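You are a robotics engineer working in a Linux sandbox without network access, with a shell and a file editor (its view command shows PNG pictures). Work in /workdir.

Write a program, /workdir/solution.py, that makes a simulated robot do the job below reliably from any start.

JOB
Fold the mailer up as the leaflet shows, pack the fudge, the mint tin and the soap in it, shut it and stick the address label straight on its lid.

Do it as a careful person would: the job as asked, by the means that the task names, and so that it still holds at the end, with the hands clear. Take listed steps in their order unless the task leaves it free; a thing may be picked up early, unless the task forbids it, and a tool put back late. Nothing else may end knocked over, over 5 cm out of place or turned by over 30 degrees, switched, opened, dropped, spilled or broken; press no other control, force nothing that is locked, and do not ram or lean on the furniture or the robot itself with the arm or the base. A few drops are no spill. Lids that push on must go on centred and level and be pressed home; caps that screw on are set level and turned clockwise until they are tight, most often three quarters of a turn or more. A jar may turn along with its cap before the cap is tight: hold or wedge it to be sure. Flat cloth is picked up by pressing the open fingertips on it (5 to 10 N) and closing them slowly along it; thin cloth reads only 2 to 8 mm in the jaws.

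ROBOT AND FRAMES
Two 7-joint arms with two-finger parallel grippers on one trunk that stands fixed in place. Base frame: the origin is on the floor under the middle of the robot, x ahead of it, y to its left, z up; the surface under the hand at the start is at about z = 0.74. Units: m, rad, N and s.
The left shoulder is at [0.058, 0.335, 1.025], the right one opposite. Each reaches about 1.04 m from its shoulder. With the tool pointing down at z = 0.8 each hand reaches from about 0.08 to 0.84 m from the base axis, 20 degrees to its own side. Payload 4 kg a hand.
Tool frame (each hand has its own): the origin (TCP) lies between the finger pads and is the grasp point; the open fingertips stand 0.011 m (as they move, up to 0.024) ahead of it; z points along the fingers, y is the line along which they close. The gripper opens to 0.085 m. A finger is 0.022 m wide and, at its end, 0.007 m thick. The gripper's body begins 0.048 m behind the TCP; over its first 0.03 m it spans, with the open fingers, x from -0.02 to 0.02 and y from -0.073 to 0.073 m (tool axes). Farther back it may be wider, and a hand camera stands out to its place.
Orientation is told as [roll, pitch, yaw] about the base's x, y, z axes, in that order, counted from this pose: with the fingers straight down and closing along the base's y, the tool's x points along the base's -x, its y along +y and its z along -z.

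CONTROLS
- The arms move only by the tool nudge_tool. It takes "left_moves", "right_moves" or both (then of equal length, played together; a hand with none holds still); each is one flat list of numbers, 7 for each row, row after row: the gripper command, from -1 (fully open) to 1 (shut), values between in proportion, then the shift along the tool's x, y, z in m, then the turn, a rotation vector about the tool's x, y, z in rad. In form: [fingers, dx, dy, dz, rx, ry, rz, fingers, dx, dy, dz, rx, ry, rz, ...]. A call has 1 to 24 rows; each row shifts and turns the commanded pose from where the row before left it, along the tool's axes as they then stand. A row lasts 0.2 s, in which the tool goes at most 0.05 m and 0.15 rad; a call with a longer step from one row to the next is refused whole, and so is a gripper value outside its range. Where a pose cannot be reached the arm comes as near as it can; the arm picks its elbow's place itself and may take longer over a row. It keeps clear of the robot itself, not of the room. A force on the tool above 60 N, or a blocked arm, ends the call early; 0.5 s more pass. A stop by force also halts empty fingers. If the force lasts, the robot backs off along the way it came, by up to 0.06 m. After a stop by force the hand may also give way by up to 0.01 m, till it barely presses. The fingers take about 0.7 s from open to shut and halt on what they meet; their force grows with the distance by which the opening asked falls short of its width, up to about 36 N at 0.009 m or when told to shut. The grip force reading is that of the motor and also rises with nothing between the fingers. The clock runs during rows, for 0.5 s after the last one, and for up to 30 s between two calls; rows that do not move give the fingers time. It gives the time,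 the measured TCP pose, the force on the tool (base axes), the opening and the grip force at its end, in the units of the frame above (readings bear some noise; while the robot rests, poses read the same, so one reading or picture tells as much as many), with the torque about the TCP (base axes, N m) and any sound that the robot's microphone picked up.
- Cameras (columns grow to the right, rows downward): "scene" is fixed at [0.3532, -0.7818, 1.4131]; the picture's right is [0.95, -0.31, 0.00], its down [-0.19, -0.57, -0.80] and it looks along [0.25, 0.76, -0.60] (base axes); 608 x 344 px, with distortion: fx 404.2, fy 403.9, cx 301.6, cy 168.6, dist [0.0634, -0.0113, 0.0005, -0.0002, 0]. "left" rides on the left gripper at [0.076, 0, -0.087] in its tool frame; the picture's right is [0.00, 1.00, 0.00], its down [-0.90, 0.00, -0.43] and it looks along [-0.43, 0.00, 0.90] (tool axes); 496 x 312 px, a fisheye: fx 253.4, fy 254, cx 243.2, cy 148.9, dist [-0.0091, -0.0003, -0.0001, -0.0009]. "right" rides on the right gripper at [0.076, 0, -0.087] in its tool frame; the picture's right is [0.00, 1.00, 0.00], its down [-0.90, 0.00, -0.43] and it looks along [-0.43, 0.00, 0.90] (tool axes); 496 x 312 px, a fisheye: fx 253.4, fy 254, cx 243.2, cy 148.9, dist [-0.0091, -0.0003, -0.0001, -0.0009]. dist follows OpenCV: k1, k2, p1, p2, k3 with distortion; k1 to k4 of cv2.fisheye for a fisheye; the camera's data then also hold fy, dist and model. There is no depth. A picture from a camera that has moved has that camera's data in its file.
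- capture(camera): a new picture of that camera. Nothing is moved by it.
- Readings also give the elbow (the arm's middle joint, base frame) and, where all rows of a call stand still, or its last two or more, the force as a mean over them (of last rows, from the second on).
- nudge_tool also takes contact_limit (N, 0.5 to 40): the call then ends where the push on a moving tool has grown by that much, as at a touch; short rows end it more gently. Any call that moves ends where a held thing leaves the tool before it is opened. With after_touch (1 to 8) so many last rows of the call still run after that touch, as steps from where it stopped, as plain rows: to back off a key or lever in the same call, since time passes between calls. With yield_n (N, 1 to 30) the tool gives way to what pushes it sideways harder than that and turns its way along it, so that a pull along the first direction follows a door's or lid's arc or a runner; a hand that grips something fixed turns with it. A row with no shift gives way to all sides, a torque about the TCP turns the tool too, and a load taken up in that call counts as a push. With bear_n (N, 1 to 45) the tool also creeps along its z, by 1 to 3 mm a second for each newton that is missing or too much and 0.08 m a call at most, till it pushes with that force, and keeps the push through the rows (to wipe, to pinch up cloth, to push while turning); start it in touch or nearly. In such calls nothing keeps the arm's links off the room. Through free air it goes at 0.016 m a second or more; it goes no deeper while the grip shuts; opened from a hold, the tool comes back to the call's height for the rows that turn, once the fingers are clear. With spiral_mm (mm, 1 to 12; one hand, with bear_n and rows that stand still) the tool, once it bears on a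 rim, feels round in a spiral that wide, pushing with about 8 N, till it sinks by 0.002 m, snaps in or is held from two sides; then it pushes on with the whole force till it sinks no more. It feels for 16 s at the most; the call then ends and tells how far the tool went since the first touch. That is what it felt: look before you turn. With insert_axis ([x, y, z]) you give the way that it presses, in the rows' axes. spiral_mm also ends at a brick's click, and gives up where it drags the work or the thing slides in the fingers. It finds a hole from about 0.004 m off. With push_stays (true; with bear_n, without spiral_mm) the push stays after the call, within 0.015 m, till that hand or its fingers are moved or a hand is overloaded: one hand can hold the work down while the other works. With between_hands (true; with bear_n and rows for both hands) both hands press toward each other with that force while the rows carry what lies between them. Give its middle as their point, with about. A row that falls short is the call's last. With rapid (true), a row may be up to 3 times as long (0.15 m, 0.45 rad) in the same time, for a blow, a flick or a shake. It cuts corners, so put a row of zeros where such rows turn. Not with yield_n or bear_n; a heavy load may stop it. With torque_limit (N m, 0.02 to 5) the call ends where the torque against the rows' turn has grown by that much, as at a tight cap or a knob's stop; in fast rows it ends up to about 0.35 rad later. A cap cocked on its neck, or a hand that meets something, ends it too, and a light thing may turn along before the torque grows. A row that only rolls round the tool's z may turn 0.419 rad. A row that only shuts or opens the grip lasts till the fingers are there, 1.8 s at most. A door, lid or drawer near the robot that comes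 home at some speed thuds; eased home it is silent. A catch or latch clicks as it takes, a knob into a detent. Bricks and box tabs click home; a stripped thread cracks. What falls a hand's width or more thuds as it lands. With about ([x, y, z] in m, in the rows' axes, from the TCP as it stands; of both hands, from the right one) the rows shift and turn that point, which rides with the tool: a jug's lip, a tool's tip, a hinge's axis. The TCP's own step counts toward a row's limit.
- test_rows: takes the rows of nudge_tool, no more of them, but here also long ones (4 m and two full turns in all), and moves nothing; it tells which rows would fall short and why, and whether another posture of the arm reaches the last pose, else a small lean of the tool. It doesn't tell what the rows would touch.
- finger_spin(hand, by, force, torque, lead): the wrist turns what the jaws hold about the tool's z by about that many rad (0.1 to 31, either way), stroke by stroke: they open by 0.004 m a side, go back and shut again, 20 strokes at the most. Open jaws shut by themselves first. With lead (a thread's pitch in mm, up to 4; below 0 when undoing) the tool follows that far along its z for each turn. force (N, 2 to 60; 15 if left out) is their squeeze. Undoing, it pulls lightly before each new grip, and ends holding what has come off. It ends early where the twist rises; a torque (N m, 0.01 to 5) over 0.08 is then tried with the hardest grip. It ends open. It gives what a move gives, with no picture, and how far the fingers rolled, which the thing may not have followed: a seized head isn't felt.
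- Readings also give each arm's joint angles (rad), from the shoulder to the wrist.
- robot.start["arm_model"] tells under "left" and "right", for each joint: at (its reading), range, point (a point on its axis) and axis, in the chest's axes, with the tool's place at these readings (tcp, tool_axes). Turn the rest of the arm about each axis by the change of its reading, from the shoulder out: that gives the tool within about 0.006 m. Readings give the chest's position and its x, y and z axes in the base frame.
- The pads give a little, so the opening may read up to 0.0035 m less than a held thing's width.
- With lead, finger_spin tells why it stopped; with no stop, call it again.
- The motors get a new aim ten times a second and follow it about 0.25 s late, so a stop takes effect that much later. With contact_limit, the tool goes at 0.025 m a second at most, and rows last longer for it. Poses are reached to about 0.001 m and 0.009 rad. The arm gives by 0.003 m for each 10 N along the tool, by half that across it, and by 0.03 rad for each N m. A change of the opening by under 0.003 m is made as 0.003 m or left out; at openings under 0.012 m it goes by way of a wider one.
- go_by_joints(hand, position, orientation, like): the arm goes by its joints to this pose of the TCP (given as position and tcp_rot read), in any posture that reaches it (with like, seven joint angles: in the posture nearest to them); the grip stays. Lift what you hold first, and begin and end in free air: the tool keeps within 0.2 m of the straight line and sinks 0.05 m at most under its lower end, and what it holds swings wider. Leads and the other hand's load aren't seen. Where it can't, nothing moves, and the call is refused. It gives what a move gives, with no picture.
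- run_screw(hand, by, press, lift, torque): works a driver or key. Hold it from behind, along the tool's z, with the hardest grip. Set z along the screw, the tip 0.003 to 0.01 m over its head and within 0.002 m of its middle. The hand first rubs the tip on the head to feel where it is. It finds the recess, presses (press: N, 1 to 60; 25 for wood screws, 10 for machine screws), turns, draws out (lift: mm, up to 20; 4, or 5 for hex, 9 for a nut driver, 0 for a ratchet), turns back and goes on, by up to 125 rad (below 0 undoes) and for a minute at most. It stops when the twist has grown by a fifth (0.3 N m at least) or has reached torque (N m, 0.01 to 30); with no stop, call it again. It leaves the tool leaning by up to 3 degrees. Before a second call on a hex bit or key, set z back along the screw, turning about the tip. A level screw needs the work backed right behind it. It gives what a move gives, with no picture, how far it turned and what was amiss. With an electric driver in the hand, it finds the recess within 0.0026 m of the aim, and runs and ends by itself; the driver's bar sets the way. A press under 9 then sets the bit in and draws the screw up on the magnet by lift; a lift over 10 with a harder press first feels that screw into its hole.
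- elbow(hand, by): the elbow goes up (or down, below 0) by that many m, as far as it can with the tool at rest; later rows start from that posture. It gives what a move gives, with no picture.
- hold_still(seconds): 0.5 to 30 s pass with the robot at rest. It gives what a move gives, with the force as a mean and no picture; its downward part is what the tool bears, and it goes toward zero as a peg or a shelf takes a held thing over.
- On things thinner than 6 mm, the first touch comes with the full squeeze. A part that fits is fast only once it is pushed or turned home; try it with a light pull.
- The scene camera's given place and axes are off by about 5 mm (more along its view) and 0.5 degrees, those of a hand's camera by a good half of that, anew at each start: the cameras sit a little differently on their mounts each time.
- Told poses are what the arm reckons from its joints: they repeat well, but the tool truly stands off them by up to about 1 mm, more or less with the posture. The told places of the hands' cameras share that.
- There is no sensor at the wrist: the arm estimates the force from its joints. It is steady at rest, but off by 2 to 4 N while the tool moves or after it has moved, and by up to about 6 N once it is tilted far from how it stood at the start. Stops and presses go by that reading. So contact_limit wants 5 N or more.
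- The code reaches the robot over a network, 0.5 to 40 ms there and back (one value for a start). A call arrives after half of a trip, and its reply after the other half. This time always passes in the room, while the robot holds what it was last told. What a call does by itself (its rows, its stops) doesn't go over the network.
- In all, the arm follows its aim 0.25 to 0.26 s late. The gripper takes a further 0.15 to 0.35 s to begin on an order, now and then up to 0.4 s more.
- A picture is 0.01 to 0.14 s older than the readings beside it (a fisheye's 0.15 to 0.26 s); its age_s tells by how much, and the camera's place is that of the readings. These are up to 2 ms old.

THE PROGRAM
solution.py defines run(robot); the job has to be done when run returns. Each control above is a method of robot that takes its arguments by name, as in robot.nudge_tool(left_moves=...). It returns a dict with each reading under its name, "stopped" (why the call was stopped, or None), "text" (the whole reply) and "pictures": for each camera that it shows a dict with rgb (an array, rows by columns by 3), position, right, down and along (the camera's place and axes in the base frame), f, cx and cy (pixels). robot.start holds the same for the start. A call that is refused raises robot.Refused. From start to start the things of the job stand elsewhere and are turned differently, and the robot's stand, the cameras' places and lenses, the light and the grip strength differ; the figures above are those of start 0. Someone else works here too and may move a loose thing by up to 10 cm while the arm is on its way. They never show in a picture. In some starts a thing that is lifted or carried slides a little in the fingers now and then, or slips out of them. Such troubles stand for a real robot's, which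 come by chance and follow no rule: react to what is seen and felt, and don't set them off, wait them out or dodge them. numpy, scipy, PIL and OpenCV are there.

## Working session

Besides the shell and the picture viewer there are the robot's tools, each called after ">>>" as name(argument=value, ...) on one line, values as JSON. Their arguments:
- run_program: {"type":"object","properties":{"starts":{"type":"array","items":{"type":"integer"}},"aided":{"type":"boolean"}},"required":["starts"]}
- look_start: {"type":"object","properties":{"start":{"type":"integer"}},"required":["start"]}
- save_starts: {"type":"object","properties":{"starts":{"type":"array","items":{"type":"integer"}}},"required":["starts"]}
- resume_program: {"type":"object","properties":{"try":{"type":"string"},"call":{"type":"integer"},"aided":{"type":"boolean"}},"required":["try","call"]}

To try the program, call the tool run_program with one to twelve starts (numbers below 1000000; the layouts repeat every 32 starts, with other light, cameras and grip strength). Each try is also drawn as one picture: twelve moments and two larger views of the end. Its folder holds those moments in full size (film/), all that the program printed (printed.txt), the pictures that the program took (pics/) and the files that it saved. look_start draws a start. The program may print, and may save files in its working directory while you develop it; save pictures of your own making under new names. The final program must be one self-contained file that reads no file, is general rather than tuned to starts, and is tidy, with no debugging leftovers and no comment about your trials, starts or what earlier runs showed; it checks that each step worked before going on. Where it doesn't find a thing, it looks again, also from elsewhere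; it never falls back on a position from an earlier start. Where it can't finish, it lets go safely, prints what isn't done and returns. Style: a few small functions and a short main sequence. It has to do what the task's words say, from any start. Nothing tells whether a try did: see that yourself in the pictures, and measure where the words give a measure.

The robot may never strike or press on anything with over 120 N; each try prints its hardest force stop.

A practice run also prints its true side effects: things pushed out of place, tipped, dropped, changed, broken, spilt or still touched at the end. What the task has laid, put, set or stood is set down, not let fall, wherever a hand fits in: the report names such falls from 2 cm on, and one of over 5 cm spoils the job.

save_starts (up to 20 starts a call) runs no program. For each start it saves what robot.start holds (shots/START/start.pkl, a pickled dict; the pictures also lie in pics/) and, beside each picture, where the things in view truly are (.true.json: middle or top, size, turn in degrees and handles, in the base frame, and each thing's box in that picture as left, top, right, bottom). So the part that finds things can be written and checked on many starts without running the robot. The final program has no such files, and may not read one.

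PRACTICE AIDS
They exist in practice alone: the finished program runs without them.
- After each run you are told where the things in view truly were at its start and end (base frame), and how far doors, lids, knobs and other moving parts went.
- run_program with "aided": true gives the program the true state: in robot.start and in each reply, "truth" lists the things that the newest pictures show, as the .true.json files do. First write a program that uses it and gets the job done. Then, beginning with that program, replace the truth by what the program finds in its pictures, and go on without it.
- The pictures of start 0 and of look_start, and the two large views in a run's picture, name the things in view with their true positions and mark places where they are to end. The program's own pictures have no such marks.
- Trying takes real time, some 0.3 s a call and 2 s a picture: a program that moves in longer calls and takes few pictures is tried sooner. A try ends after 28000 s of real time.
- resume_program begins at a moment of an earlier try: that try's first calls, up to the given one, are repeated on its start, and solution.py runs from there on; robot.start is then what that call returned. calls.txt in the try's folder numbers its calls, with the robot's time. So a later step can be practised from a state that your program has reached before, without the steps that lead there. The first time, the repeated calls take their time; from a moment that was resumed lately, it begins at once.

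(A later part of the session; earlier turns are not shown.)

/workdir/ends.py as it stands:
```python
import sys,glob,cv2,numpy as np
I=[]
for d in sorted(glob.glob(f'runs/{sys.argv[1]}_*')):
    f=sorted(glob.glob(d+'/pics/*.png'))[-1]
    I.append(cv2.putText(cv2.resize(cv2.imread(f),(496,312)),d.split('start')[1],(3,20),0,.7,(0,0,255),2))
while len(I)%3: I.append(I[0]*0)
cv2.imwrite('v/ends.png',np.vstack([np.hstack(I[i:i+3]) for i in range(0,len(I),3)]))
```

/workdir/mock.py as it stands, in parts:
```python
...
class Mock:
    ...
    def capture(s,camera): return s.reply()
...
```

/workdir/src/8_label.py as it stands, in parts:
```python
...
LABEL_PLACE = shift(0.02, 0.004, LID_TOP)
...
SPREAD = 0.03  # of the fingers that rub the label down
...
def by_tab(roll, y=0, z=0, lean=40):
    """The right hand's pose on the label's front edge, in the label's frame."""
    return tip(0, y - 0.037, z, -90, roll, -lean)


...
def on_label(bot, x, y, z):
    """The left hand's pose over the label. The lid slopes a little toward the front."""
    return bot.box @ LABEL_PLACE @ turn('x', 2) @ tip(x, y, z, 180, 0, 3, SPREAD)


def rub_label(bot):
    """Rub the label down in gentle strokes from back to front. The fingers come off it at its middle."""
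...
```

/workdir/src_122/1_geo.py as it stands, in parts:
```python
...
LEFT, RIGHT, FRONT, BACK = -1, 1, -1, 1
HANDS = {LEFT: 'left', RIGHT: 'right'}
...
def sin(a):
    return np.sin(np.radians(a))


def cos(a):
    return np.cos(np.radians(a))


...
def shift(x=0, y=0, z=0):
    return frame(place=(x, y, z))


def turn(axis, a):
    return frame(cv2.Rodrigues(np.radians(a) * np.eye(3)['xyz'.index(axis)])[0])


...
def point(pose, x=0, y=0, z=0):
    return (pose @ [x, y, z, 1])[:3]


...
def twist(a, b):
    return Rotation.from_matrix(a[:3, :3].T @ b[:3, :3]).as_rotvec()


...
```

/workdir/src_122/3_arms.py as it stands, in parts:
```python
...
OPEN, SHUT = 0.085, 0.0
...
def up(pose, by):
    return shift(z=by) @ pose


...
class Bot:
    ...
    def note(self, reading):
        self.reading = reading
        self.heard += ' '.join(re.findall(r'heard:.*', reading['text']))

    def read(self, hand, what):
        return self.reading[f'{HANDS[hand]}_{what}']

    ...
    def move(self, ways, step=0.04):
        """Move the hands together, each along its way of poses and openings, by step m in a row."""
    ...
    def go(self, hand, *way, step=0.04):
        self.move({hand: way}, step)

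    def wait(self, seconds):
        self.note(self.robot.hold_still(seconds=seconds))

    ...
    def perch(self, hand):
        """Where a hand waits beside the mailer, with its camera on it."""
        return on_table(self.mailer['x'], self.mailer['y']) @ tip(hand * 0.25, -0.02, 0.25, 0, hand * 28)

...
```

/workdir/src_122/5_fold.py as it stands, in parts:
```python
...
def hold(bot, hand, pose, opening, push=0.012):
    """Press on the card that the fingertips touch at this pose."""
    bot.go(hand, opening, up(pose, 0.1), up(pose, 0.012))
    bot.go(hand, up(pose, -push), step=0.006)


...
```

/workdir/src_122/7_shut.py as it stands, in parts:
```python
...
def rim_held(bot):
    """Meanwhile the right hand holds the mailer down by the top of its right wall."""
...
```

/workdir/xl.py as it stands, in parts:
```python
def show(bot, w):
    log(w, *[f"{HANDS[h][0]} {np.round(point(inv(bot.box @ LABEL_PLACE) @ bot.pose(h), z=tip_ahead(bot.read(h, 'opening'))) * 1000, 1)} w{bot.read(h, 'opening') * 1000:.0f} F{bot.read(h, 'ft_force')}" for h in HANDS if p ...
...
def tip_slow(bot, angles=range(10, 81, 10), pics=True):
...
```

View /workdir/v/a.png

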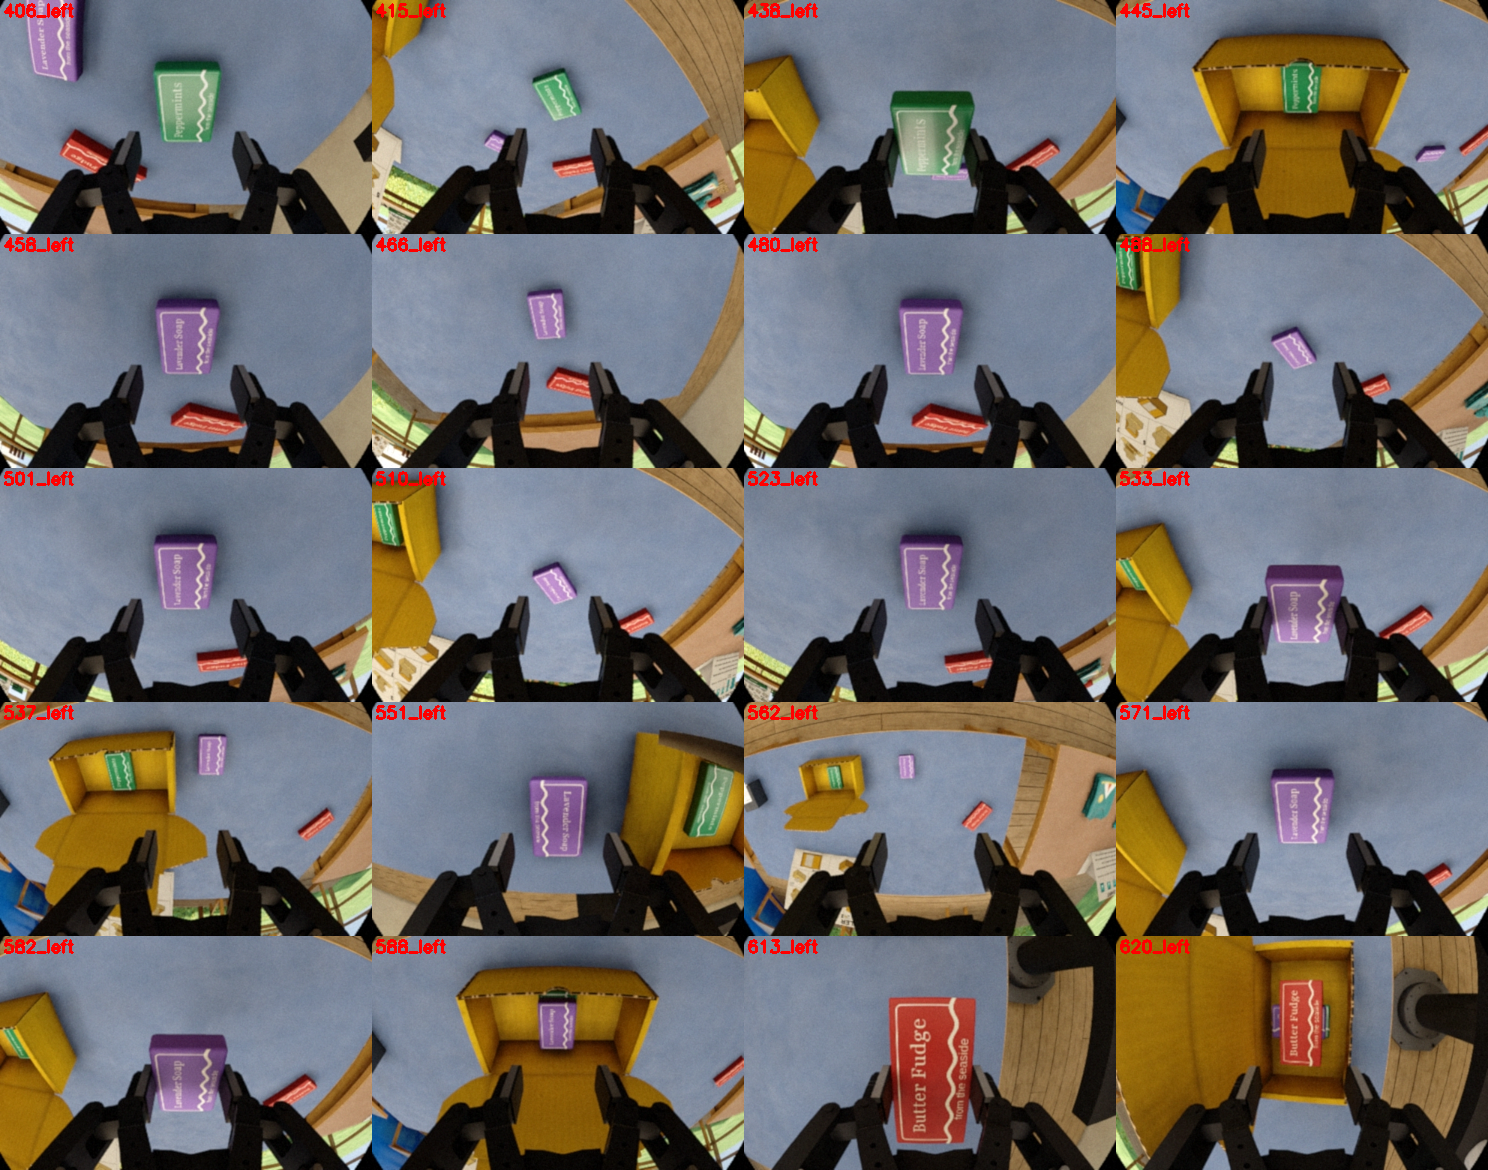

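View /workdir/v/b.png

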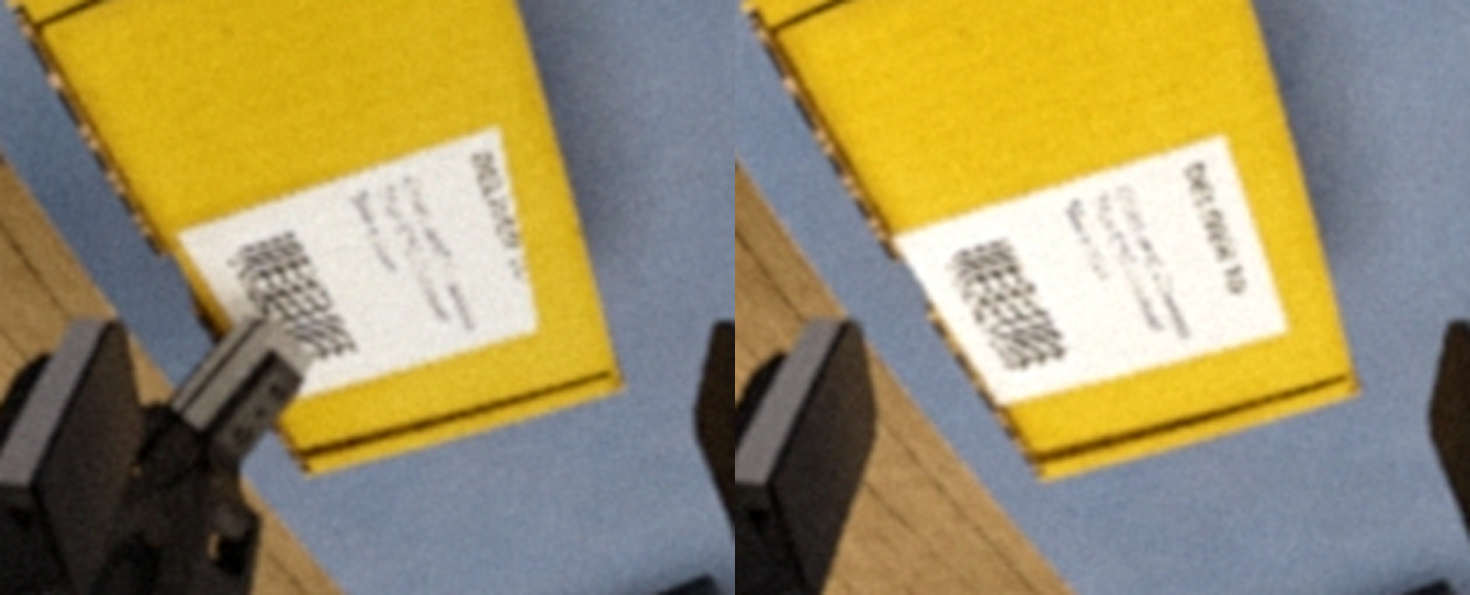

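```bash
cd /workdir; python3 - <<'E'
import cv2,numpy as np,glob
I=[]
for r in '108_start402 108_start409 108_start411 122_start204 122_start206 123_start431 123_start428 123_start432'.split():
    F=sorted(glob.glob(f'runs/{r}/pics/*_left.png'))
    L=[l for l in open(f'runs/{r}/calls.txt')]
    k=-3 if r<'123' and r!='108_start411' else -2
    I.append(cv2.putText(cv2.resize(cv2.imread(F[k])[110:250,150:330],None,fx=2.1,fy=2.1,interpolation=cv2.INTER_CUBIC),r,(3,16),0,.55,(0,0,255),2))
cv2.imwrite('v/b.png',np.vstack([np.hstack(I[:4]),np.hstack(I[4:])]))
E
grep -n capture runs/123_start431/calls.txt | tail -12
```

```text
614:614 969.4 s capture
615:615 969.5 s capture
636:636 1027.5 s capture
637:637 1027.6 s capture
640:640 1030.9 s capture
643:643 1037.3 s capture
646:646 1041.3 s capture
649:649 1045.6 s capture
655:655 1056.3 s capture
658:658 1058.1 s capture
664:664 1077.0 s capture
686:686 1132.9 s capture
```

View /workdir/v/b.png

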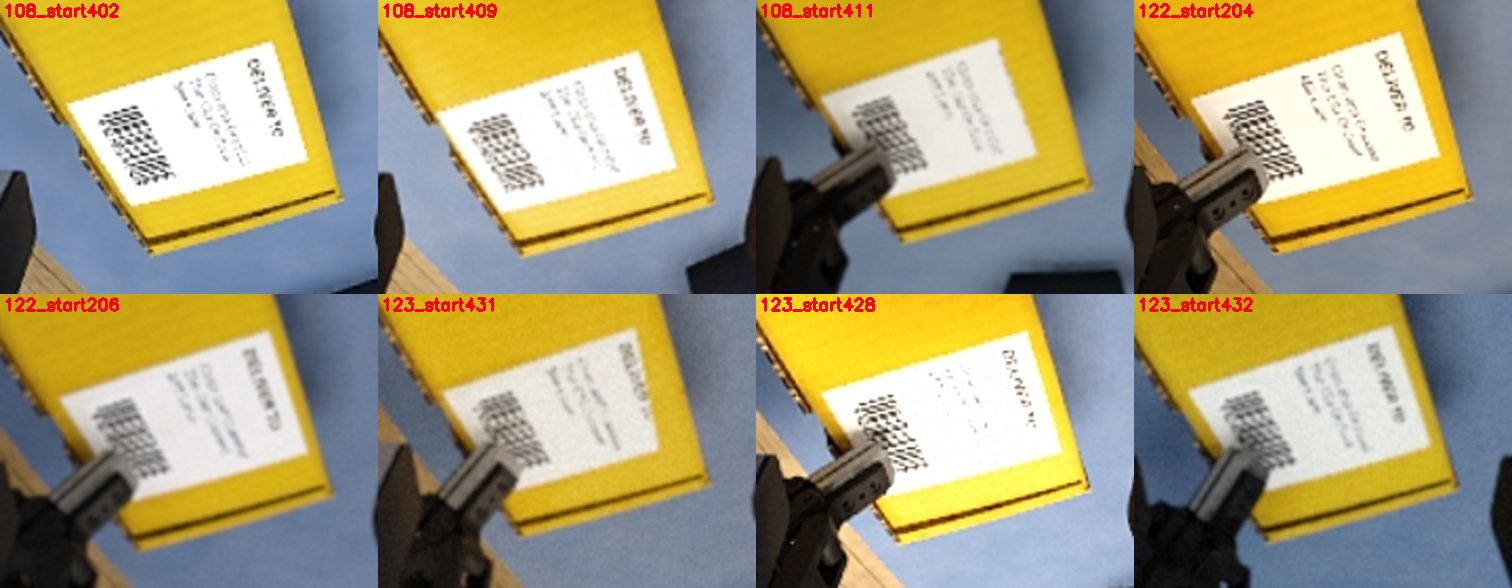

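```bash
cd /workdir; sed -n '655,694p' runs/123_start431/calls.txt | tr '\n' ';'; cat > x1.py <<'E'
def from_truth(bot):
    bot.note(bot.robot.capture(camera='scene')); bot.note(bot.robot.capture(camera='left'))
    log(list(TR)); log(TR.get('mailer'), TR.get('mailer lid'))
    t = TR['mailer']; bot.mailer = dict(x=t['centre'][0], y=t['centre'][1], yaw=t['yaw'])
def STEPS():
    def one(bot):
        from_truth(bot)
        place = bot.box @ LABEL_PLACE; a = 7
        end = lambda roll: by_tab(roll, 0.087 * (1 - cos(a)), 0.087 * sin(a), 50)
        roll = min((0, 10, -10, 20, -20, 30), key=lambda r: norm(twist(place @ end(r), bot.aim[RIGHT])))
        aim = bot.aim[RIGHT] @ inv(end(roll)); log(roll, point(inv(place) @ aim) * 1000)
        bot.opening = {LEFT: OPEN, RIGHT: SHUT}; show(bot, 'laid')
        hold(bot, LEFT, on_label(bot, 0, 0.025, 0), SPREAD); show(bot, 'held')
        bot.go(RIGHT, 0.012, bot.aim[RIGHT] @ shift(y=0.006)); show(bot, 'opened')
        bot.go(RIGHT, aim @ by_tab(roll, -0.03, 0.025, 50) @ shift(y=0.006), step=0.005); show(bot, 'drawn')
        bot.go(RIGHT, aim @ by_tab(roll, -0.05, 0.08), bot.perch(RIGHT)); show(bot, 'away')
        with rim_held(bot):
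            show(bot, 'rim')
            rub_label(bot)
        tip_slow(bot, [20, 35, 50], False)
    return [one]
def withdraw(bot): bot.move({h: [shift(y=-h * 0.25) @ up(bot.aim[h], 0.1) @ turn('y', 0)] for h in HANDS})
E
./mk2 xl.py x1.py
```

```text
655 1056.3 s capture;656 1057.1 s nudge_tool;657 1058.1 s hold_still;658 1058.1 s capture;659 1063.7 s nudge_tool;660 1068.2 s nudge_tool;661 1073.7 s nudge_tool;662 1076.0 s nudge_tool;663 1077.0 s hold_still;664 1077.0 s capture;665 1081.0 s nudge_tool;666 1082.5 s nudge_tool;667 1083.7 s nudge_tool;668 1085.6 s nudge_tool;669 1090.7 s nudge_tool;670 1097.6 s nudge_tool;671 1102.0 s nudge_tool;672 1104.0 s nudge_tool;673 1105.1 s nudge_tool;674 1110.2 s nudge_tool;675 1111.1 s nudge_tool;676 1112.4 s nudge_tool;677 1117.5 s nudge_tool;678 1118.4 s nudge_tool;679 1119.8 s nudge_tool;680 1124.9 s nudge_tool;681 1125.8 s nudge_tool;682 1126.8 s nudge_tool;683 1128.2 s nudge_tool;684 1131.9 s nudge_tool;685 1132.9 s hold_still;686 1132.9 s capture;687 1134.3 s nudge_tool;688 1135.4 s nudge_tool;689 1140.7 s nudge_tool;690 1142.9 s nudge_tool;691 1144.2 s nudge_tool;692 1145.3 s nudge_tool;693 1150.6 s nudge_tool;694 1153.5 s nudge_tool;1402 lines
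```

>>> resume_program(try="123_start431", call=664, aided=true)

```text
start 431: the program ran to its end; ended at 1077 s after 2 calls; force stops 0; side effects: post label is still touched; picture: runs/124_start431/film.png
truly, at the start (base frame, m): mailer middle [0.496, 0.001, 0.741], turned -93.0 degrees; fudge middle [0.788, 0.176, 0.748], turned -34.0 degrees; mailer inside top [0.5, 0.0, 0.743], turned -93.0 degrees; mint tin middle [0.607, 0.335, 0.748], turned -76.0 degrees; soap middle [0.72, 0.339, 0.748], turned -93.0 degrees; address label middle [0.537, -0.445, 0.816], turned -80.0 degrees; mailer right wall top middle [0.488, -0.17, 0.741], turned to 0.0 degrees (shut 90.0, open 0.0); mailer right outer wall middle [0.49, -0.132, 0.741], turned to -0.0 degrees (shut 90.0, open 0.0); mailer right inner wall middle [0.486, -0.207, 0.741], turned to 0.0 degrees (shut 90.0, open 0.0); mailer right back ear middle [0.582, -0.125, 0.741], turned to 0.0 degrees (shut 90.0, open 0.0); mailer left inner wall middle [0.507, 0.209, 0.741], turned to 0.0 degrees (shut 90.0, open 0.0); mailer right front ear middle [0.398, -0.116, 0.741], turned to -0.0 degrees (shut 90.0, open 0.0); mailer left wall top middle [0.505, 0.171, 0.741], turned to 0.0 degrees (shut 90.0, open 0.0); mailer right lid wing middle [0.676, -0.121, 0.741], turned to 0.0 degrees (shut 90.0, open 0.0); mailer left outer wall middle [0.503, 0.133, 0.741], turned to -0.0 degrees (shut 90.0, open 0.0); mailer back wall middle [0.59, -0.004, 0.741], turned to -0.0 degrees (shut 90.0, open 0.0)
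truly, at the end (base frame, m): address label middle [0.532, 0.003, 0.811], turned -91.0 degrees; mailer lid middle [0.534, 0.024, 0.808], turned to 90.9 degrees (shut 90.0, open 0.0); mailer front wall middle [0.475, 0.025, 0.776], turned to 89.3 degrees (shut 90.0, open 0.0); mailer tuck flap middle [0.478, 0.025, 0.775], turned to 88.7 degrees (shut 90.0, open 0.0); mailer right wall top middle [0.531, -0.071, 0.81], turned to 90.7 degrees (shut 90.0, open 0.0); mailer right inner wall middle [0.532, -0.067, 0.776], turned to 88.7 degrees (shut 90.0, open 0.0); mailer back wall middle [0.592, 0.022, 0.776], turned to 91.1 degrees (shut 90.0, open 0.0); mailer left wall top middle [0.536, 0.119, 0.811], turned to 90.1 degrees (shut 90.0, open 0.0); mailer left lid wing middle [0.537, 0.111, 0.783], turned to 89.2 degrees (shut 90.0, open 0.0); mailer left front ear middle [0.503, 0.12, 0.775], turned to 89.5 degrees (shut 90.0, open 0.0); mailer left inner wall middle [0.536, 0.115, 0.777], turned to 89.3 degrees (shut 90.0, open 0.0); mailer left outer wall middle [0.537, 0.122, 0.776], turned to 89.6 degrees (shut 90.0, open 0.0)
truly, parts that move: mailer right wall top turns from 90 (shut) to 0 (open) degrees: 0 at the start, 0 to 94 on the way, 90.7 at the end; mailer right outer wall turns from 90 (shut) to 0 (open) degrees: -0 at the start, -0 to 90.5 on the way, 89.6 at the end; mailer right inner wall turns from 90 (shut) to 0 (open) degrees: 0 at the start, -0.1 to 154.7 on the way, 88.7 at the end; mailer right back ear turns from 90 (shut) to 0 (open) degrees: 0 at the start, -1 to 150.4 on the way, 89.5 at the end; mailer left inner wall turns from 90 (shut) to 0 (open) degrees: 0 at the start, 0 to 154.5 on the way, 89.3 at the end; mailer right front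 ear turns from 90 (shut) to 0 (open) degrees: -0 at the start, -3.4 to 157.5 on the way, 89.7 at the end; mailer left wall top turns from 90 (shut) to 0 (open) degrees: 0 at the start, 0 to 94 on the way, 90.1 at the end; mailer right lid wing turns from 90 (shut) to 0 (open) degrees: 0 at the start, 0 to 158.2 on the way, 93.1 at the end
```

```bash
cd /workdir; ./l3 260
```

```text
['mailer', 'fudge', 'mailer inside', 'mint tin', 'soap', 'address label', 'mailer lid', 'mailer front wall', 'mailer tuck flap', 'mailer right wall top', 'mailer right front ear', 'mailer right lid wing', 'mailer right inner wall', 'mailer right outer wall', '
{name:mailer centre:[0.534, 0.024, 0.741] size:[0.196, 0.118, 0.003] yaw:-91 tilt:0 foot_top_z:[0.74, 0.743]} {name:mailer lid centre:[0.534, 0.024, 0.808] moves:turns axis:[-0.03, -1.0, 0.0] pivot:[0.592, 0.022, 0.81] now:90.9 shut_open:[90.0, 0.0]}
10 [ 0.2 -1.   0.6]
EXC run:1400 run:1258 one:1322 show:1268 pose:401 read:398 KeyError('left_tcp_rot')
real 1.315
```

```bash
cd /workdir && sed -i "s/    log(list(TR)); log(TR.get('mailer'), TR.get('mailer lid'))/    bot.wait(0.5)/" x1.py && ./mk2 xl.py x1.py; cp x1.py x431.py
```

```text
1402 lines
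```

>>> resume_program(try="123_start431", call=664, aided=true)

```text
start 431: the program ran to its end; ended at 1078 s after 3 calls; force stops 0; side effects: post label is still touched; picture: runs/125_start431/film.png
truly, at the start (base frame, m): mailer middle [0.496, 0.001, 0.741], turned -93.0 degrees; fudge middle [0.788, 0.176, 0.748], turned -34.0 degrees; mailer inside top [0.5, 0.0, 0.743], turned -93.0 degrees; mint tin middle [0.607, 0.335, 0.748], turned -76.0 degrees; soap middle [0.72, 0.339, 0.748], turned -93.0 degrees; address label middle [0.537, -0.445, 0.816], turned -80.0 degrees; mailer right wall top middle [0.488, -0.17, 0.741], turned to 0.0 degrees (shut 90.0, open 0.0); mailer right outer wall middle [0.49, -0.132, 0.741], turned to -0.0 degrees (shut 90.0, open 0.0); mailer right inner wall middle [0.486, -0.207, 0.741], turned to 0.0 degrees (shut 90.0, open 0.0); mailer right back ear middle [0.582, -0.125, 0.741], turned to 0.0 degrees (shut 90.0, open 0.0); mailer left inner wall middle [0.507, 0.209, 0.741], turned to 0.0 degrees (shut 90.0, open 0.0); mailer right front ear middle [0.398, -0.116, 0.741], turned to -0.0 degrees (shut 90.0, open 0.0); mailer left wall top middle [0.505, 0.171, 0.741], turned to 0.0 degrees (shut 90.0, open 0.0); mailer right lid wing middle [0.676, -0.121, 0.741], turned to 0.0 degrees (shut 90.0, open 0.0); mailer left outer wall middle [0.503, 0.133, 0.741], turned to -0.0 degrees (shut 90.0, open 0.0); mailer back wall middle [0.59, -0.004, 0.741], turned to -0.0 degrees (shut 90.0, open 0.0)
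truly, at the end (base frame, m): address label middle [0.532, 0.003, 0.811], turned -91.0 degrees; mailer lid middle [0.534, 0.024, 0.808], turned to 90.9 degrees (shut 90.0, open 0.0); mailer tuck flap middle [0.478, 0.025, 0.775], turned to 88.7 degrees (shut 90.0, open 0.0); mailer front wall middle [0.475, 0.025, 0.776], turned to 89.3 degrees (shut 90.0, open 0.0); mailer right wall top middle [0.531, -0.071, 0.81], turned to 90.7 degrees (shut 90.0, open 0.0); mailer right inner wall middle [0.532, -0.067, 0.776], turned to 88.7 degrees (shut 90.0, open 0.0); mailer back wall middle [0.592, 0.022, 0.776], turned to 91.1 degrees (shut 90.0, open 0.0); mailer left wall top middle [0.536, 0.119, 0.811], turned to 90.1 degrees (shut 90.0, open 0.0); mailer left lid wing middle [0.537, 0.111, 0.783], turned to 89.2 degrees (shut 90.0, open 0.0); mailer left front ear middle [0.503, 0.12, 0.775], turned to 89.5 degrees (shut 90.0, open 0.0); mailer left inner wall middle [0.536, 0.115, 0.777], turned to 89.3 degrees (shut 90.0, open 0.0); mailer left outer wall middle [0.537, 0.122, 0.776], turned to 89.6 degrees (shut 90.0, open 0.0)
truly, parts that move: mailer right wall top turns from 90 (shut) to 0 (open) degrees: 0 at the start, 0 to 90.7 on the way, 90.7 at the end; mailer right outer wall turns from 90 (shut) to 0 (open) degrees: -0 at the start, -0 to -0 on the way, -0 at the end; mailer right inner wall turns from 90 (shut) to 0 (open) degrees: 0 at the start, 0 to 88.7 on the way, 88.7 at the end; mailer right back ear turns from 90 (shut) to 0 (open) degrees: 0 at the start, 0 to 0 on the way, 0 at the end; mailer left inner wall turns from 90 (shut) to 0 (open) degrees: 0 at the start, 0 to 89.3 on the way, 89.3 at the end; mailer right front ear turns from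 90 (shut) to 0 (open) degrees: -0 at the start, -0 to -0 on the way, -0 at the end; mailer left wall top turns from 90 (shut) to 0 (open) degrees: 0 at the start, 0 to 90.1 on the way, 90.1 at the end; mailer right lid wing turns from 90 (shut) to 0 (open) degrees: 0 at the start, 0 to 0 on the way, 0 at the end
```

```bash
cd /workdir; ./l3 260
```

```text
EXC run:1400 run:1258 one:1317 from_truth:1314 KeyError('mailer')
real 3.971
```

```bash
cd /workdir && python3 - <<'E'
s=open('x1.py').read()
a=s.index('def from_truth'); b=s.index('def STEPS')
s=s[:a]+"def from_truth(bot):\n    bot.wait(0.5); bot.mailer = dict(x=0.534, y=0.0238, yaw=-91.4)\n"+s[b:]
open('x1.py','w').write(s); open('x431.py','w').write(s)
E
./mk2 xl.py x1.py
```

```text
1400 lines
```

>>> resume_program(try="123_start431", call=664, aided=true)

```text
start 431: the program ran to its end; ended at 1161 s after 36 calls; force stops 0; side effects: none; picture: runs/126_start431/film.png
truly, at the start (base frame, m): mailer middle [0.496, 0.001, 0.741], turned -93.0 degrees; fudge middle [0.788, 0.176, 0.748], turned -34.0 degrees; mailer inside top [0.5, 0.0, 0.743], turned -93.0 degrees; mint tin middle [0.607, 0.335, 0.748], turned -76.0 degrees; soap middle [0.72, 0.339, 0.748], turned -93.0 degrees; address label middle [0.537, -0.445, 0.816], turned -80.0 degrees; mailer right wall top middle [0.488, -0.17, 0.741], turned to 0.0 degrees (shut 90.0, open 0.0); mailer right outer wall middle [0.49, -0.132, 0.741], turned to -0.0 degrees (shut 90.0, open 0.0); mailer right inner wall middle [0.486, -0.207, 0.741], turned to 0.0 degrees (shut 90.0, open 0.0); mailer right back ear middle [0.582, -0.125, 0.741], turned to 0.0 degrees (shut 90.0, open 0.0); mailer left inner wall middle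 [0.507, 0.209, 0.741], turned to 0.0 degrees (shut 90.0, open 0.0); mailer right front ear middle [0.398, -0.116, 0.741], turned to -0.0 degrees (shut 90.0, open 0.0); mailer left wall top middle [0.505, 0.171, 0.741], turned to 0.0 degrees (shut 90.0, open 0.0); mailer right lid wing middle [0.676, -0.121, 0.741], turned to 0.0 degrees (shut 90.0, open 0.0); mailer left outer wall middle [0.503, 0.133, 0.741], turned to -0.0 degrees (shut 90.0, open 0.0); mailer back wall middle [0.59, -0.004, 0.741], turned to -0.0 degrees (shut 90.0, open 0.0)
truly, at the end (base frame, m): address label middle [0.545, 0.003, 0.81], turned -90.0 degrees; label feeder middle [0.57, -0.439, 0.777], turned -80.0 degrees; mailer left wall top middle [0.548, 0.119, 0.811], turned to 89.7 degrees (shut 90.0, open 0.0); mailer right wall top middle [0.545, -0.071, 0.811], turned to 90.3 degrees (shut 90.0, open 0.0); mailer left outer wall middle [0.548, 0.123, 0.776], turned to 89.6 degrees (shut 90.0, open 0.0); mailer right outer wall middle [0.545, -0.074, 0.776], turned to 89.6 degrees (shut 90.0, open 0.0); mailer left inner wall middle [0.548, 0.115, 0.777], turned to 89.7 degrees (shut 90.0, open 0.0); mailer right inner wall middle [0.545, -0.067, 0.777], turned to 89.1 degrees (shut 90.0, open 0.0); mailer left lid wing middle [0.549, 0.111, 0.783], turned to 89.2 degrees (shut 90.0, open 0.0)
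truly, parts that move: mailer right wall top turns from 90 (shut) to 0 (open) degrees: 0 at the start, 0 to 90.7 on the way, 90.3 at the end; mailer right outer wall turns from 90 (shut) to 0 (open) degrees: -0 at the start, -0 to 89.6 on the way, 89.6 at the end; mailer right inner wall turns from 90 (shut) to 0 (open) degrees: 0 at the start, 0 to 89.1 on the way, 89.1 at the end; mailer right back ear turns from 90 (shut) to 0 (open) degrees: 0 at the start, 0 to 0 on the way, 0 at the end; mailer left inner wall turns from 90 (shut) to 0 (open) degrees: 0 at the start, 0 to 89.7 on the way, 89.7 at the end; mailer right front ear turns from 90 (shut) to 0 (open) degrees: -0 at the start, -0 to -0 on the way, -0 at the end; mailer left wall top turns from 90 (shut) to 0 (open) degrees: 0 at the start, 0 to 90.1 on the way, 89.7 at the end; mailer right lid wing turns from 90 (shut) to 0 (open) degrees: 0 at the start, 0 to 93.1 on the way, 93.1 at the end
```

```bash
cd /workdir; ./l3 260
```

```text
10 [-0.1 -0.6  0.6]
laid r [  0.3 -36.9  11.3] w0 F[0.6, -0.8, -0.2] [([0.532, 0.003, 0.811], -91.0, 1)] [([0.534, 0.024, 0.808], 90.9)]
held l [ 0.6 25.1 -0.6] w32 F[-6.8, 4.0, 17.7] r [  0.6 -36.8  11. ] w0 F[0.8, 0.6, 0.0] [([0.533, 0.003, 0.81], -91.0, 1)] [([0.535, 0.024, 0.808], 91.5)]
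opened l [ 0.5 25.5 -0.5] w32 F[-6.1, 3.8, 17.8] r [  0.9 -32.8  15.8] w12 F[0.6, -1.1, -1.0] [([0.533, 0.003, 0.811], -91.0, 0, [0.81, 0.811])] [([0.535, 0.024, 0.808], 91.5)]
drawn l [ 0.7 25.5 -0.2] w32 F[-5.7, 3.5, 17.5] r [  0.9 -63.1  29.7] w12 F[1.3, -0.5, -0.4] [([0.533, 0.003, 0.81], -91.0, 2)] [([0.535, 0.024, 0.809], 91.5)]
away l [ 0.9 25.9 -0.1] w32 F[-5.3, 3.4, 17.6] [([0.533, 0.003, 0.81], -91.0, 2)] [([0.535, 0.024, 0.809], 91.5)]
rim l [ 0.9 26.3 -0.3] w31 F[-4.0, 2.8, 16.7] [([0.534, 0.003, 0.81], -91.0, 2)] [([0.536, 0.024, 0.809], 91.5)]
   rubbed 4.1 l [ 1.  -1.8 -0.8] w30 F[-5.7, 2.4, 6.4] [([0.534, 0.002, 0.81], -91.0, 2)] [([0.535, 0.024, 0.808], 91.5)]
   rubbed 3.8 l [-9.2 -2.  -1.1] w30 F[-5.9, 0.9, 6.5] [([0.533, 0.002, 0.81], -91.0, 2)] [([0.535, 0.024, 0.808], 91.5)]
   rubbed 3.8 l [12.7 -2.6 -1.1] w30 F[-5.2, 2.0, 7.5] [([0.534, 0.002, 0.81], -91.0, 2)] [([0.535, 0.024, 0.808], 91.5)]
20 [('address label', [0.56, 0.002, 0.815], 2), ('mailer lid', [0.561, 0.024, 0.813])]
35 [('address label', [0.58, 0.002, 0.825], 16), ('mailer lid', [0.581, 0.023, 0.823])]
50 [('address label', [0.598, 0.002, 0.83], 28), ('mailer lid', [0.599, 0.023, 0.828])]
let go l [-220.6   -3.8   69.2] w50 F[0.4, -0.9, -2.3] r [180.   -4.6  69. ] w50 F[-0.3, 0.9, -0.6] [([0.545, 0.003, 0.81], -90.0, 2)] [([0.547, 0.024, 0.809], 91.0)]
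real 178
```

```bash
cd /workdir && sed -i 's/0\.095)/SQ)/g' xl.py && echo "SQ = 0.095" >> xl.py && cat > x1.py <<'E'
SQ = 0.092
def STEPS():
    def one(bot):
        bot.wait(0.5); bot.mailer = dict(x=0.5345, y=0.0238, yaw=-91.4); bot.opening = {LEFT: OPEN, RIGHT: 0.06}; show(bot, 'end')
        tip_slow(bot, [20, 35, 50, 60], False)
    return [one]
def withdraw(bot): bot.move({h: [shift(y=-h * 0.25) @ up(bot.aim[h], 0.1) @ turn('y', 0)] for h in HANDS})
E
./mk2 xl.py x1.py
```

```text
1388 lines
```

>>> resume_program(try="123_start431", call=686, aided=true)

```text
start 431: the program ran to its end; ended at 1162 s after 17 calls; force stops 0; side effects: none; picture: runs/127_start431/film.png
truly, at the start (base frame, m): mailer middle [0.496, 0.001, 0.741], turned -93.0 degrees; fudge middle [0.788, 0.176, 0.748], turned -34.0 degrees; mailer inside top [0.5, 0.0, 0.743], turned -93.0 degrees; mint tin middle [0.607, 0.335, 0.748], turned -76.0 degrees; soap middle [0.72, 0.339, 0.748], turned -93.0 degrees; address label middle [0.537, -0.445, 0.816], turned -80.0 degrees; mailer right wall top middle [0.488, -0.17, 0.741], turned to 0.0 degrees (shut 90.0, open 0.0); mailer right outer wall middle [0.49, -0.132, 0.741], turned to -0.0 degrees (shut 90.0, open 0.0); mailer right inner wall middle [0.486, -0.207, 0.741], turned to 0.0 degrees (shut 90.0, open 0.0); mailer right back ear middle [0.582, -0.125, 0.741], turned to 0.0 degrees (shut 90.0, open 0.0); mailer left inner wall middle [0.507, 0.209, 0.741], turned to 0.0 degrees (shut 90.0, open 0.0); mailer right front ear middle [0.398, -0.116, 0.741], turned to -0.0 degrees (shut 90.0, open 0.0); mailer left wall top middle [0.505, 0.171, 0.741], turned to 0.0 degrees (shut 90.0, open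 0.0); mailer right lid wing middle [0.676, -0.121, 0.741], turned to 0.0 degrees (shut 90.0, open 0.0); mailer left outer wall middle [0.503, 0.133, 0.741], turned to -0.0 degrees (shut 90.0, open 0.0); mailer back wall middle [0.59, -0.004, 0.741], turned to -0.0 degrees (shut 90.0, open 0.0)
truly, at the end (base frame, m): address label middle [0.526, 0.003, 0.81], turned -91.0 degrees; label feeder middle [0.57, -0.439, 0.777], turned -80.0 degrees; mailer right wall top middle [0.533, -0.072, 0.81], turned to 90.5 degrees (shut 90.0, open 0.0); mailer left wall top middle [0.537, 0.118, 0.811], turned to 90.0 degrees (shut 90.0, open 0.0); mailer right outer wall middle [0.532, -0.075, 0.776], turned to 89.6 degrees (shut 90.0, open 0.0); mailer left outer wall middle [0.537, 0.122, 0.776], turned to 89.6 degrees (shut 90.0, open 0.0); mailer right inner wall middle [0.533, -0.068, 0.776], turned to 88.9 degrees (shut 90.0, open 0.0); mailer left inner wall middle [0.537, 0.115, 0.777], turned to 89.4 degrees (shut 90.0, open 0.0); mailer left lid wing middle [0.538, 0.111, 0.783], turned to 89.2 degrees (shut 90.0, open 0.0)
truly, parts that move: mailer right wall top turns from 90 (shut) to 0 (open) degrees: 0 at the start, 0 to 90.7 on the way, 90.5 at the end; mailer right outer wall turns from 90 (shut) to 0 (open) degrees: -0 at the start, -0 to 89.6 on the way, 89.6 at the end; mailer right inner wall turns from 90 (shut) to 0 (open) degrees: 0 at the start, 0 to 88.9 on the way, 88.9 at the end; mailer right back ear turns from 90 (shut) to 0 (open) degrees: 0 at the start, 0 to 0 on the way, 0 at the end; mailer left inner wall turns from 90 (shut) to 0 (open) degrees: 0 at the start, 0 to 89.4 on the way, 89.4 at the end; mailer right front ear turns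 from 90 (shut) to 0 (open) degrees: -0 at the start, -0 to -0 on the way, -0 at the end; mailer left wall top turns from 90 (shut) to 0 (open) degrees: 0 at the start, 0 to 90.1 on the way, 90 at the end; mailer right lid wing turns from 90 (shut) to 0 (open) degrees: 0 at the start, 0 to 93.1 on the way, 93.1 at the end
```

```bash
cd /workdir; ./l3 260
```

```text
end [([0.526, 0.004, 0.81], -91.0, 2)] [([0.535, 0.024, 0.808], 91.5)]
20 [('address label', [0.558, 0.003, 0.829], 18), ('mailer lid', [0.566, 0.023, 0.825])]
35 [('address label', [0.583, 0.003, 0.836], 33), ('mailer lid', [0.59, 0.023, 0.829])]
50 [('address label', [0.608, 0.002, 0.836], 48), ('mailer lid', [0.613, 0.023, 0.829])]
60 [('address label', [0.625, 0.002, 0.833], 58, [0.79, 0.875]), ('mailer lid', [0.628, 0.022, 0.825])]
let go l [-220.4   -4.    69.1] w49 F[-0.9, -0.2, -2.6] r [180.4  -4.2  68.9] w49 F[0.9, 0.9, -1.0] [([0.526, 0.003, 0.81], -91.0, 2)] [([0.535, 0.023, 0.808], 91.3)]
real 49.87
```

```bash
cd /workdir && cat > x1.py <<'E'
def STEPS():
    def one(bot):
        bot.mailer = dict(x=0.534, y=0.0238, yaw=-91.4); show(bot, 'at'); bot.wait(0.5); show(bot, 'then')
    return [one]
def withdraw(bot): pass
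E
./mk2 xl.py x1.py
```

```text
1386 lines
```

>>> resume_program(try="123_start431", call=672, aided=true)

```text
start 431: the program ran to its end; ended at 1105 s after 1 calls; force stops 0; side effects: post label is still touched; post box lid is still touched; post box right side is still touched; post box right roll is still touched; picture: runs/128_start431/film.png
truly, at the start (base frame, m): mailer middle [0.496, 0.001, 0.741], turned -93.0 degrees; fudge middle [0.788, 0.176, 0.748], turned -34.0 degrees; mailer inside top [0.5, 0.0, 0.743], turned -93.0 degrees; mint tin middle [0.607, 0.335, 0.748], turned -76.0 degrees; soap middle [0.72, 0.339, 0.748], turned -93.0 degrees; address label middle [0.537, -0.445, 0.816], turned -80.0 degrees; mailer right wall top middle [0.488, -0.17, 0.741], turned to 0.0 degrees (shut 90.0, open 0.0); mailer right outer wall middle [0.49, -0.132, 0.741], turned to -0.0 degrees (shut 90.0, open 0.0); mailer right inner wall middle [0.486, -0.207, 0.741], turned to 0.0 degrees (shut 90.0, open 0.0); mailer right back ear middle [0.582, -0.125, 0.741], turned to 0.0 degrees (shut 90.0, open 0.0); mailer left inner wall middle [0.507, 0.209, 0.741], turned to 0.0 degrees (shut 90.0, open 0.0); mailer right front ear middle [0.398, -0.116, 0.741], turned to -0.0 degrees (shut 90.0, open 0.0); mailer left wall top middle [0.505, 0.171, 0.741], turned to 0.0 degrees (shut 90.0, open 0.0); mailer right lid wing middle [0.676, -0.121, 0.741], turned to 0.0 degrees (shut 90.0, open 0.0); mailer left outer wall middle [0.503, 0.133, 0.741], turned to -0.0 degrees (shut 90.0, open 0.0); mailer back wall middle [0.59, -0.004, 0.741], turned to -0.0 degrees (shut 90.0, open 0.0)
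truly, at the end (base frame, m): mailer middle [0.534, 0.024, 0.741], turned -91.0 degrees; address label middle [0.533, 0.003, 0.81], turned -90.0 degrees; mailer right wall top middle [0.532, -0.071, 0.81], turned to 90.6 degrees (shut 90.0, open 0.0); mailer lid middle [0.535, 0.024, 0.808], turned to 91.5 degrees (shut 90.0, open 0.0); mailer right outer wall middle [0.532, -0.074, 0.776], turned to 90.3 degrees (shut 90.0, open 0.0); mailer right inner wall middle [0.532, -0.067, 0.776], turned to 88.8 degrees (shut 90.0, open 0.0); mailer back wall middle [0.593, 0.022, 0.776], turned to 90.8 degrees (shut 90.0, open 0.0); mailer front wall middle [0.475, 0.025, 0.776], turned to 89.4 degrees (shut 90.0, open 0.0); mailer left wall top middle [0.537, 0.119, 0.811], turned to 90.1 degrees (shut 90.0, open 0.0); mailer left lid wing middle [0.538, 0.111, 0.783], turned to 89.2 degrees (shut 90.0, open 0.0); mailer left inner wall middle [0.537, 0.115, 0.777], turned to 89.3 degrees (shut 90.0, open 0.0); mailer left outer wall middle [0.537, 0.122, 0.776], turned to 89.6 degrees (shut 90.0, open 0.0); label feeder middle [0.57, -0.439, 0.777], turned -80.0 degrees; mailer leaflet middle [0.995, -0.109, 0.873], turned -94.0 degrees
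truly, parts that move: mailer right wall top turns from 90 (shut) to 0 (open) degrees: 0 at the start, 0 to 90.7 on the way, 90.6 at the end; mailer right outer wall turns from 90 (shut) to 0 (open) degrees: -0 at the start, -0 to 90.3 on the way, 90.3 at the end; mailer right inner wall turns from 90 (shut) to 0 (open) degrees: 0 at the start, 0 to 88.8 on the way, 88.8 at the end; mailer right back ear turns from 90 (shut) to 0 (open) degrees: 0 at the start, 0 to 0 on the way, 0 at the end; mailer left inner wall turns from 90 (shut) to 0 (open) degrees: 0 at the start, 0 to 89.3 on the way, 89.3 at the end; mailer right front ear turns from 90 (shut) to 0 (open) degrees: -0 at the start, -0 to -0 on the way, -0 at the end; mailer left wall top turns from 90 (shut) to 0 (open) degrees: 0 at the start, 0 to 90.1 on the way, 90.1 at the end; mailer right lid wing turns from 90 (shut) to 0 (open) degrees: 0 at the start, 0 to 0 on the way, 0 at the end
```

```bash
cd /workdir && ./l3 260
```

```text
at l [ 2.1 26.8 -0.2] w31 F[-0.8, 3.6, 13.7] [([0.533, 0.003, 0.81], -90.0, 2)] [([0.535, 0.024, 0.808], 91.5)]
then l [ 2.1 26.9 -0.2] w31 F[-0.8, 3.5, 13.8] [([0.533, 0.003, 0.81], -90.0, 2)] [([0.535, 0.024, 0.808], 91.5)]
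real 2.928
```

>>> resume_program(try="123_start431", call=674, aided=true)

```text
start 431: the program ran to its end; ended at 1111 s after 1 calls; force stops 0; side effects: post label is still touched; post box right side is still touched; post box right roll is still touched; picture: runs/129_start431/film.png
truly, at the start (base frame, m): mailer middle [0.496, 0.001, 0.741], turned -93.0 degrees; fudge middle [0.788, 0.176, 0.748], turned -34.0 degrees; mailer inside top [0.5, 0.0, 0.743], turned -93.0 degrees; mint tin middle [0.607, 0.335, 0.748], turned -76.0 degrees; soap middle [0.72, 0.339, 0.748], turned -93.0 degrees; address label middle [0.537, -0.445, 0.816], turned -80.0 degrees; mailer right wall top middle [0.488, -0.17, 0.741], turned to 0.0 degrees (shut 90.0, open 0.0); mailer right outer wall middle [0.49, -0.132, 0.741], turned to -0.0 degrees (shut 90.0, open 0.0); mailer right inner wall middle [0.486, -0.207, 0.741], turned to 0.0 degrees (shut 90.0, open 0.0); mailer right back ear middle [0.582, -0.125, 0.741], turned to 0.0 degrees (shut 90.0, open 0.0); mailer left inner wall middle [0.507, 0.209, 0.741], turned to 0.0 degrees (shut 90.0, open 0.0); mailer right front ear middle [0.398, -0.116, 0.741], turned to -0.0 degrees (shut 90.0, open 0.0); mailer left wall top middle [0.505, 0.171, 0.741], turned to 0.0 degrees (shut 90.0, open 0.0); mailer right lid wing middle [0.676, -0.121, 0.741], turned to 0.0 degrees (shut 90.0, open 0.0); mailer left outer wall middle [0.503, 0.133, 0.741], turned to -0.0 degrees (shut 90.0, open 0.0); mailer back wall middle [0.59, -0.004, 0.741], turned to -0.0 degrees (shut 90.0, open 0.0)
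truly, at the end (base frame, m): mailer middle [0.534, 0.024, 0.741], turned -91.0 degrees; address label middle [0.526, 0.003, 0.81], turned -91.0 degrees; mailer right wall top middle [0.532, -0.071, 0.81], turned to 90.6 degrees (shut 90.0, open 0.0); mailer lid middle [0.535, 0.024, 0.808], turned to 91.5 degrees (shut 90.0, open 0.0); mailer right lid wing middle [0.534, -0.062, 0.782], turned to 93.1 degrees (shut 90.0, open 0.0); mailer right outer wall middle [0.532, -0.074, 0.776], turned to 90.3 degrees (shut 90.0, open 0.0); mailer right inner wall middle [0.532, -0.067, 0.776], turned to 88.8 degrees (shut 90.0, open 0.0); mailer back wall middle [0.593, 0.022, 0.776], turned to 90.8 degrees (shut 90.0, open 0.0); mailer front wall middle [0.475, 0.025, 0.776], turned to 89.4 degrees (shut 90.0, open 0.0); mailer left wall top middle [0.537, 0.119, 0.811], turned to 90.1 degrees (shut 90.0, open 0.0); mailer left lid wing middle [0.538, 0.111, 0.782], turned to 89.2 degrees (shut 90.0, open 0.0); mailer left inner wall middle [0.537, 0.115, 0.777], turned to 89.3 degrees (shut 90.0, open 0.0); mailer left outer wall middle [0.537, 0.122, 0.776], turned to 89.6 degrees (shut 90.0, open 0.0); label feeder middle [0.57, -0.439, 0.777], turned -80.0 degrees
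truly, parts that move: mailer right wall top turns from 90 (shut) to 0 (open) degrees: 0 at the start, 0 to 90.6 on the way, 90.6 at the end; mailer right outer wall turns from 90 (shut) to 0 (open) degrees: -0 at the start, -0 to 90.3 on the way, 90.3 at the end; mailer right inner wall turns from 90 (shut) to 0 (open) degrees: 0 at the start, 0 to 88.8 on the way, 88.8 at the end; mailer right back ear turns from 90 (shut) to 0 (open) degrees: 0 at the start, 0 to 0 on the way, 0 at the end; mailer left inner wall turns from 90 (shut) to 0 (open) degrees: 0 at the start, 0 to 89.3 on the way, 89.3 at the end; mailer right front ear turns from 90 (shut) to 0 (open) degrees: -0 at the start, -0 to -0 on the way, -0 at the end; mailer left wall top turns from 90 (shut) to 0 (open) degrees: 0 at the start, 0 to 90.1 on the way, 90.1 at the end; mailer right lid wing turns from 90 (shut) to 0 (open) degrees: 0 at the start, 0 to 93.1 on the way, 93.1 at the end
```

```bash
cd /workdir && ./l3 260
```

```text
at l [ 2.9 -1.5 -0.9] w30 F[-4.3, 0.1, 5.7] [([0.526, 0.003, 0.81], -91.0, 2)] [([0.535, 0.024, 0.808], 91.5)]
then l [ 2.3 -0.8 -0.8] w30 F[-2.7, -0.4, 5.2] [([0.526, 0.003, 0.81], -91.0, 2)] [([0.535, 0.024, 0.808], 91.5)]
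real 2.593
```

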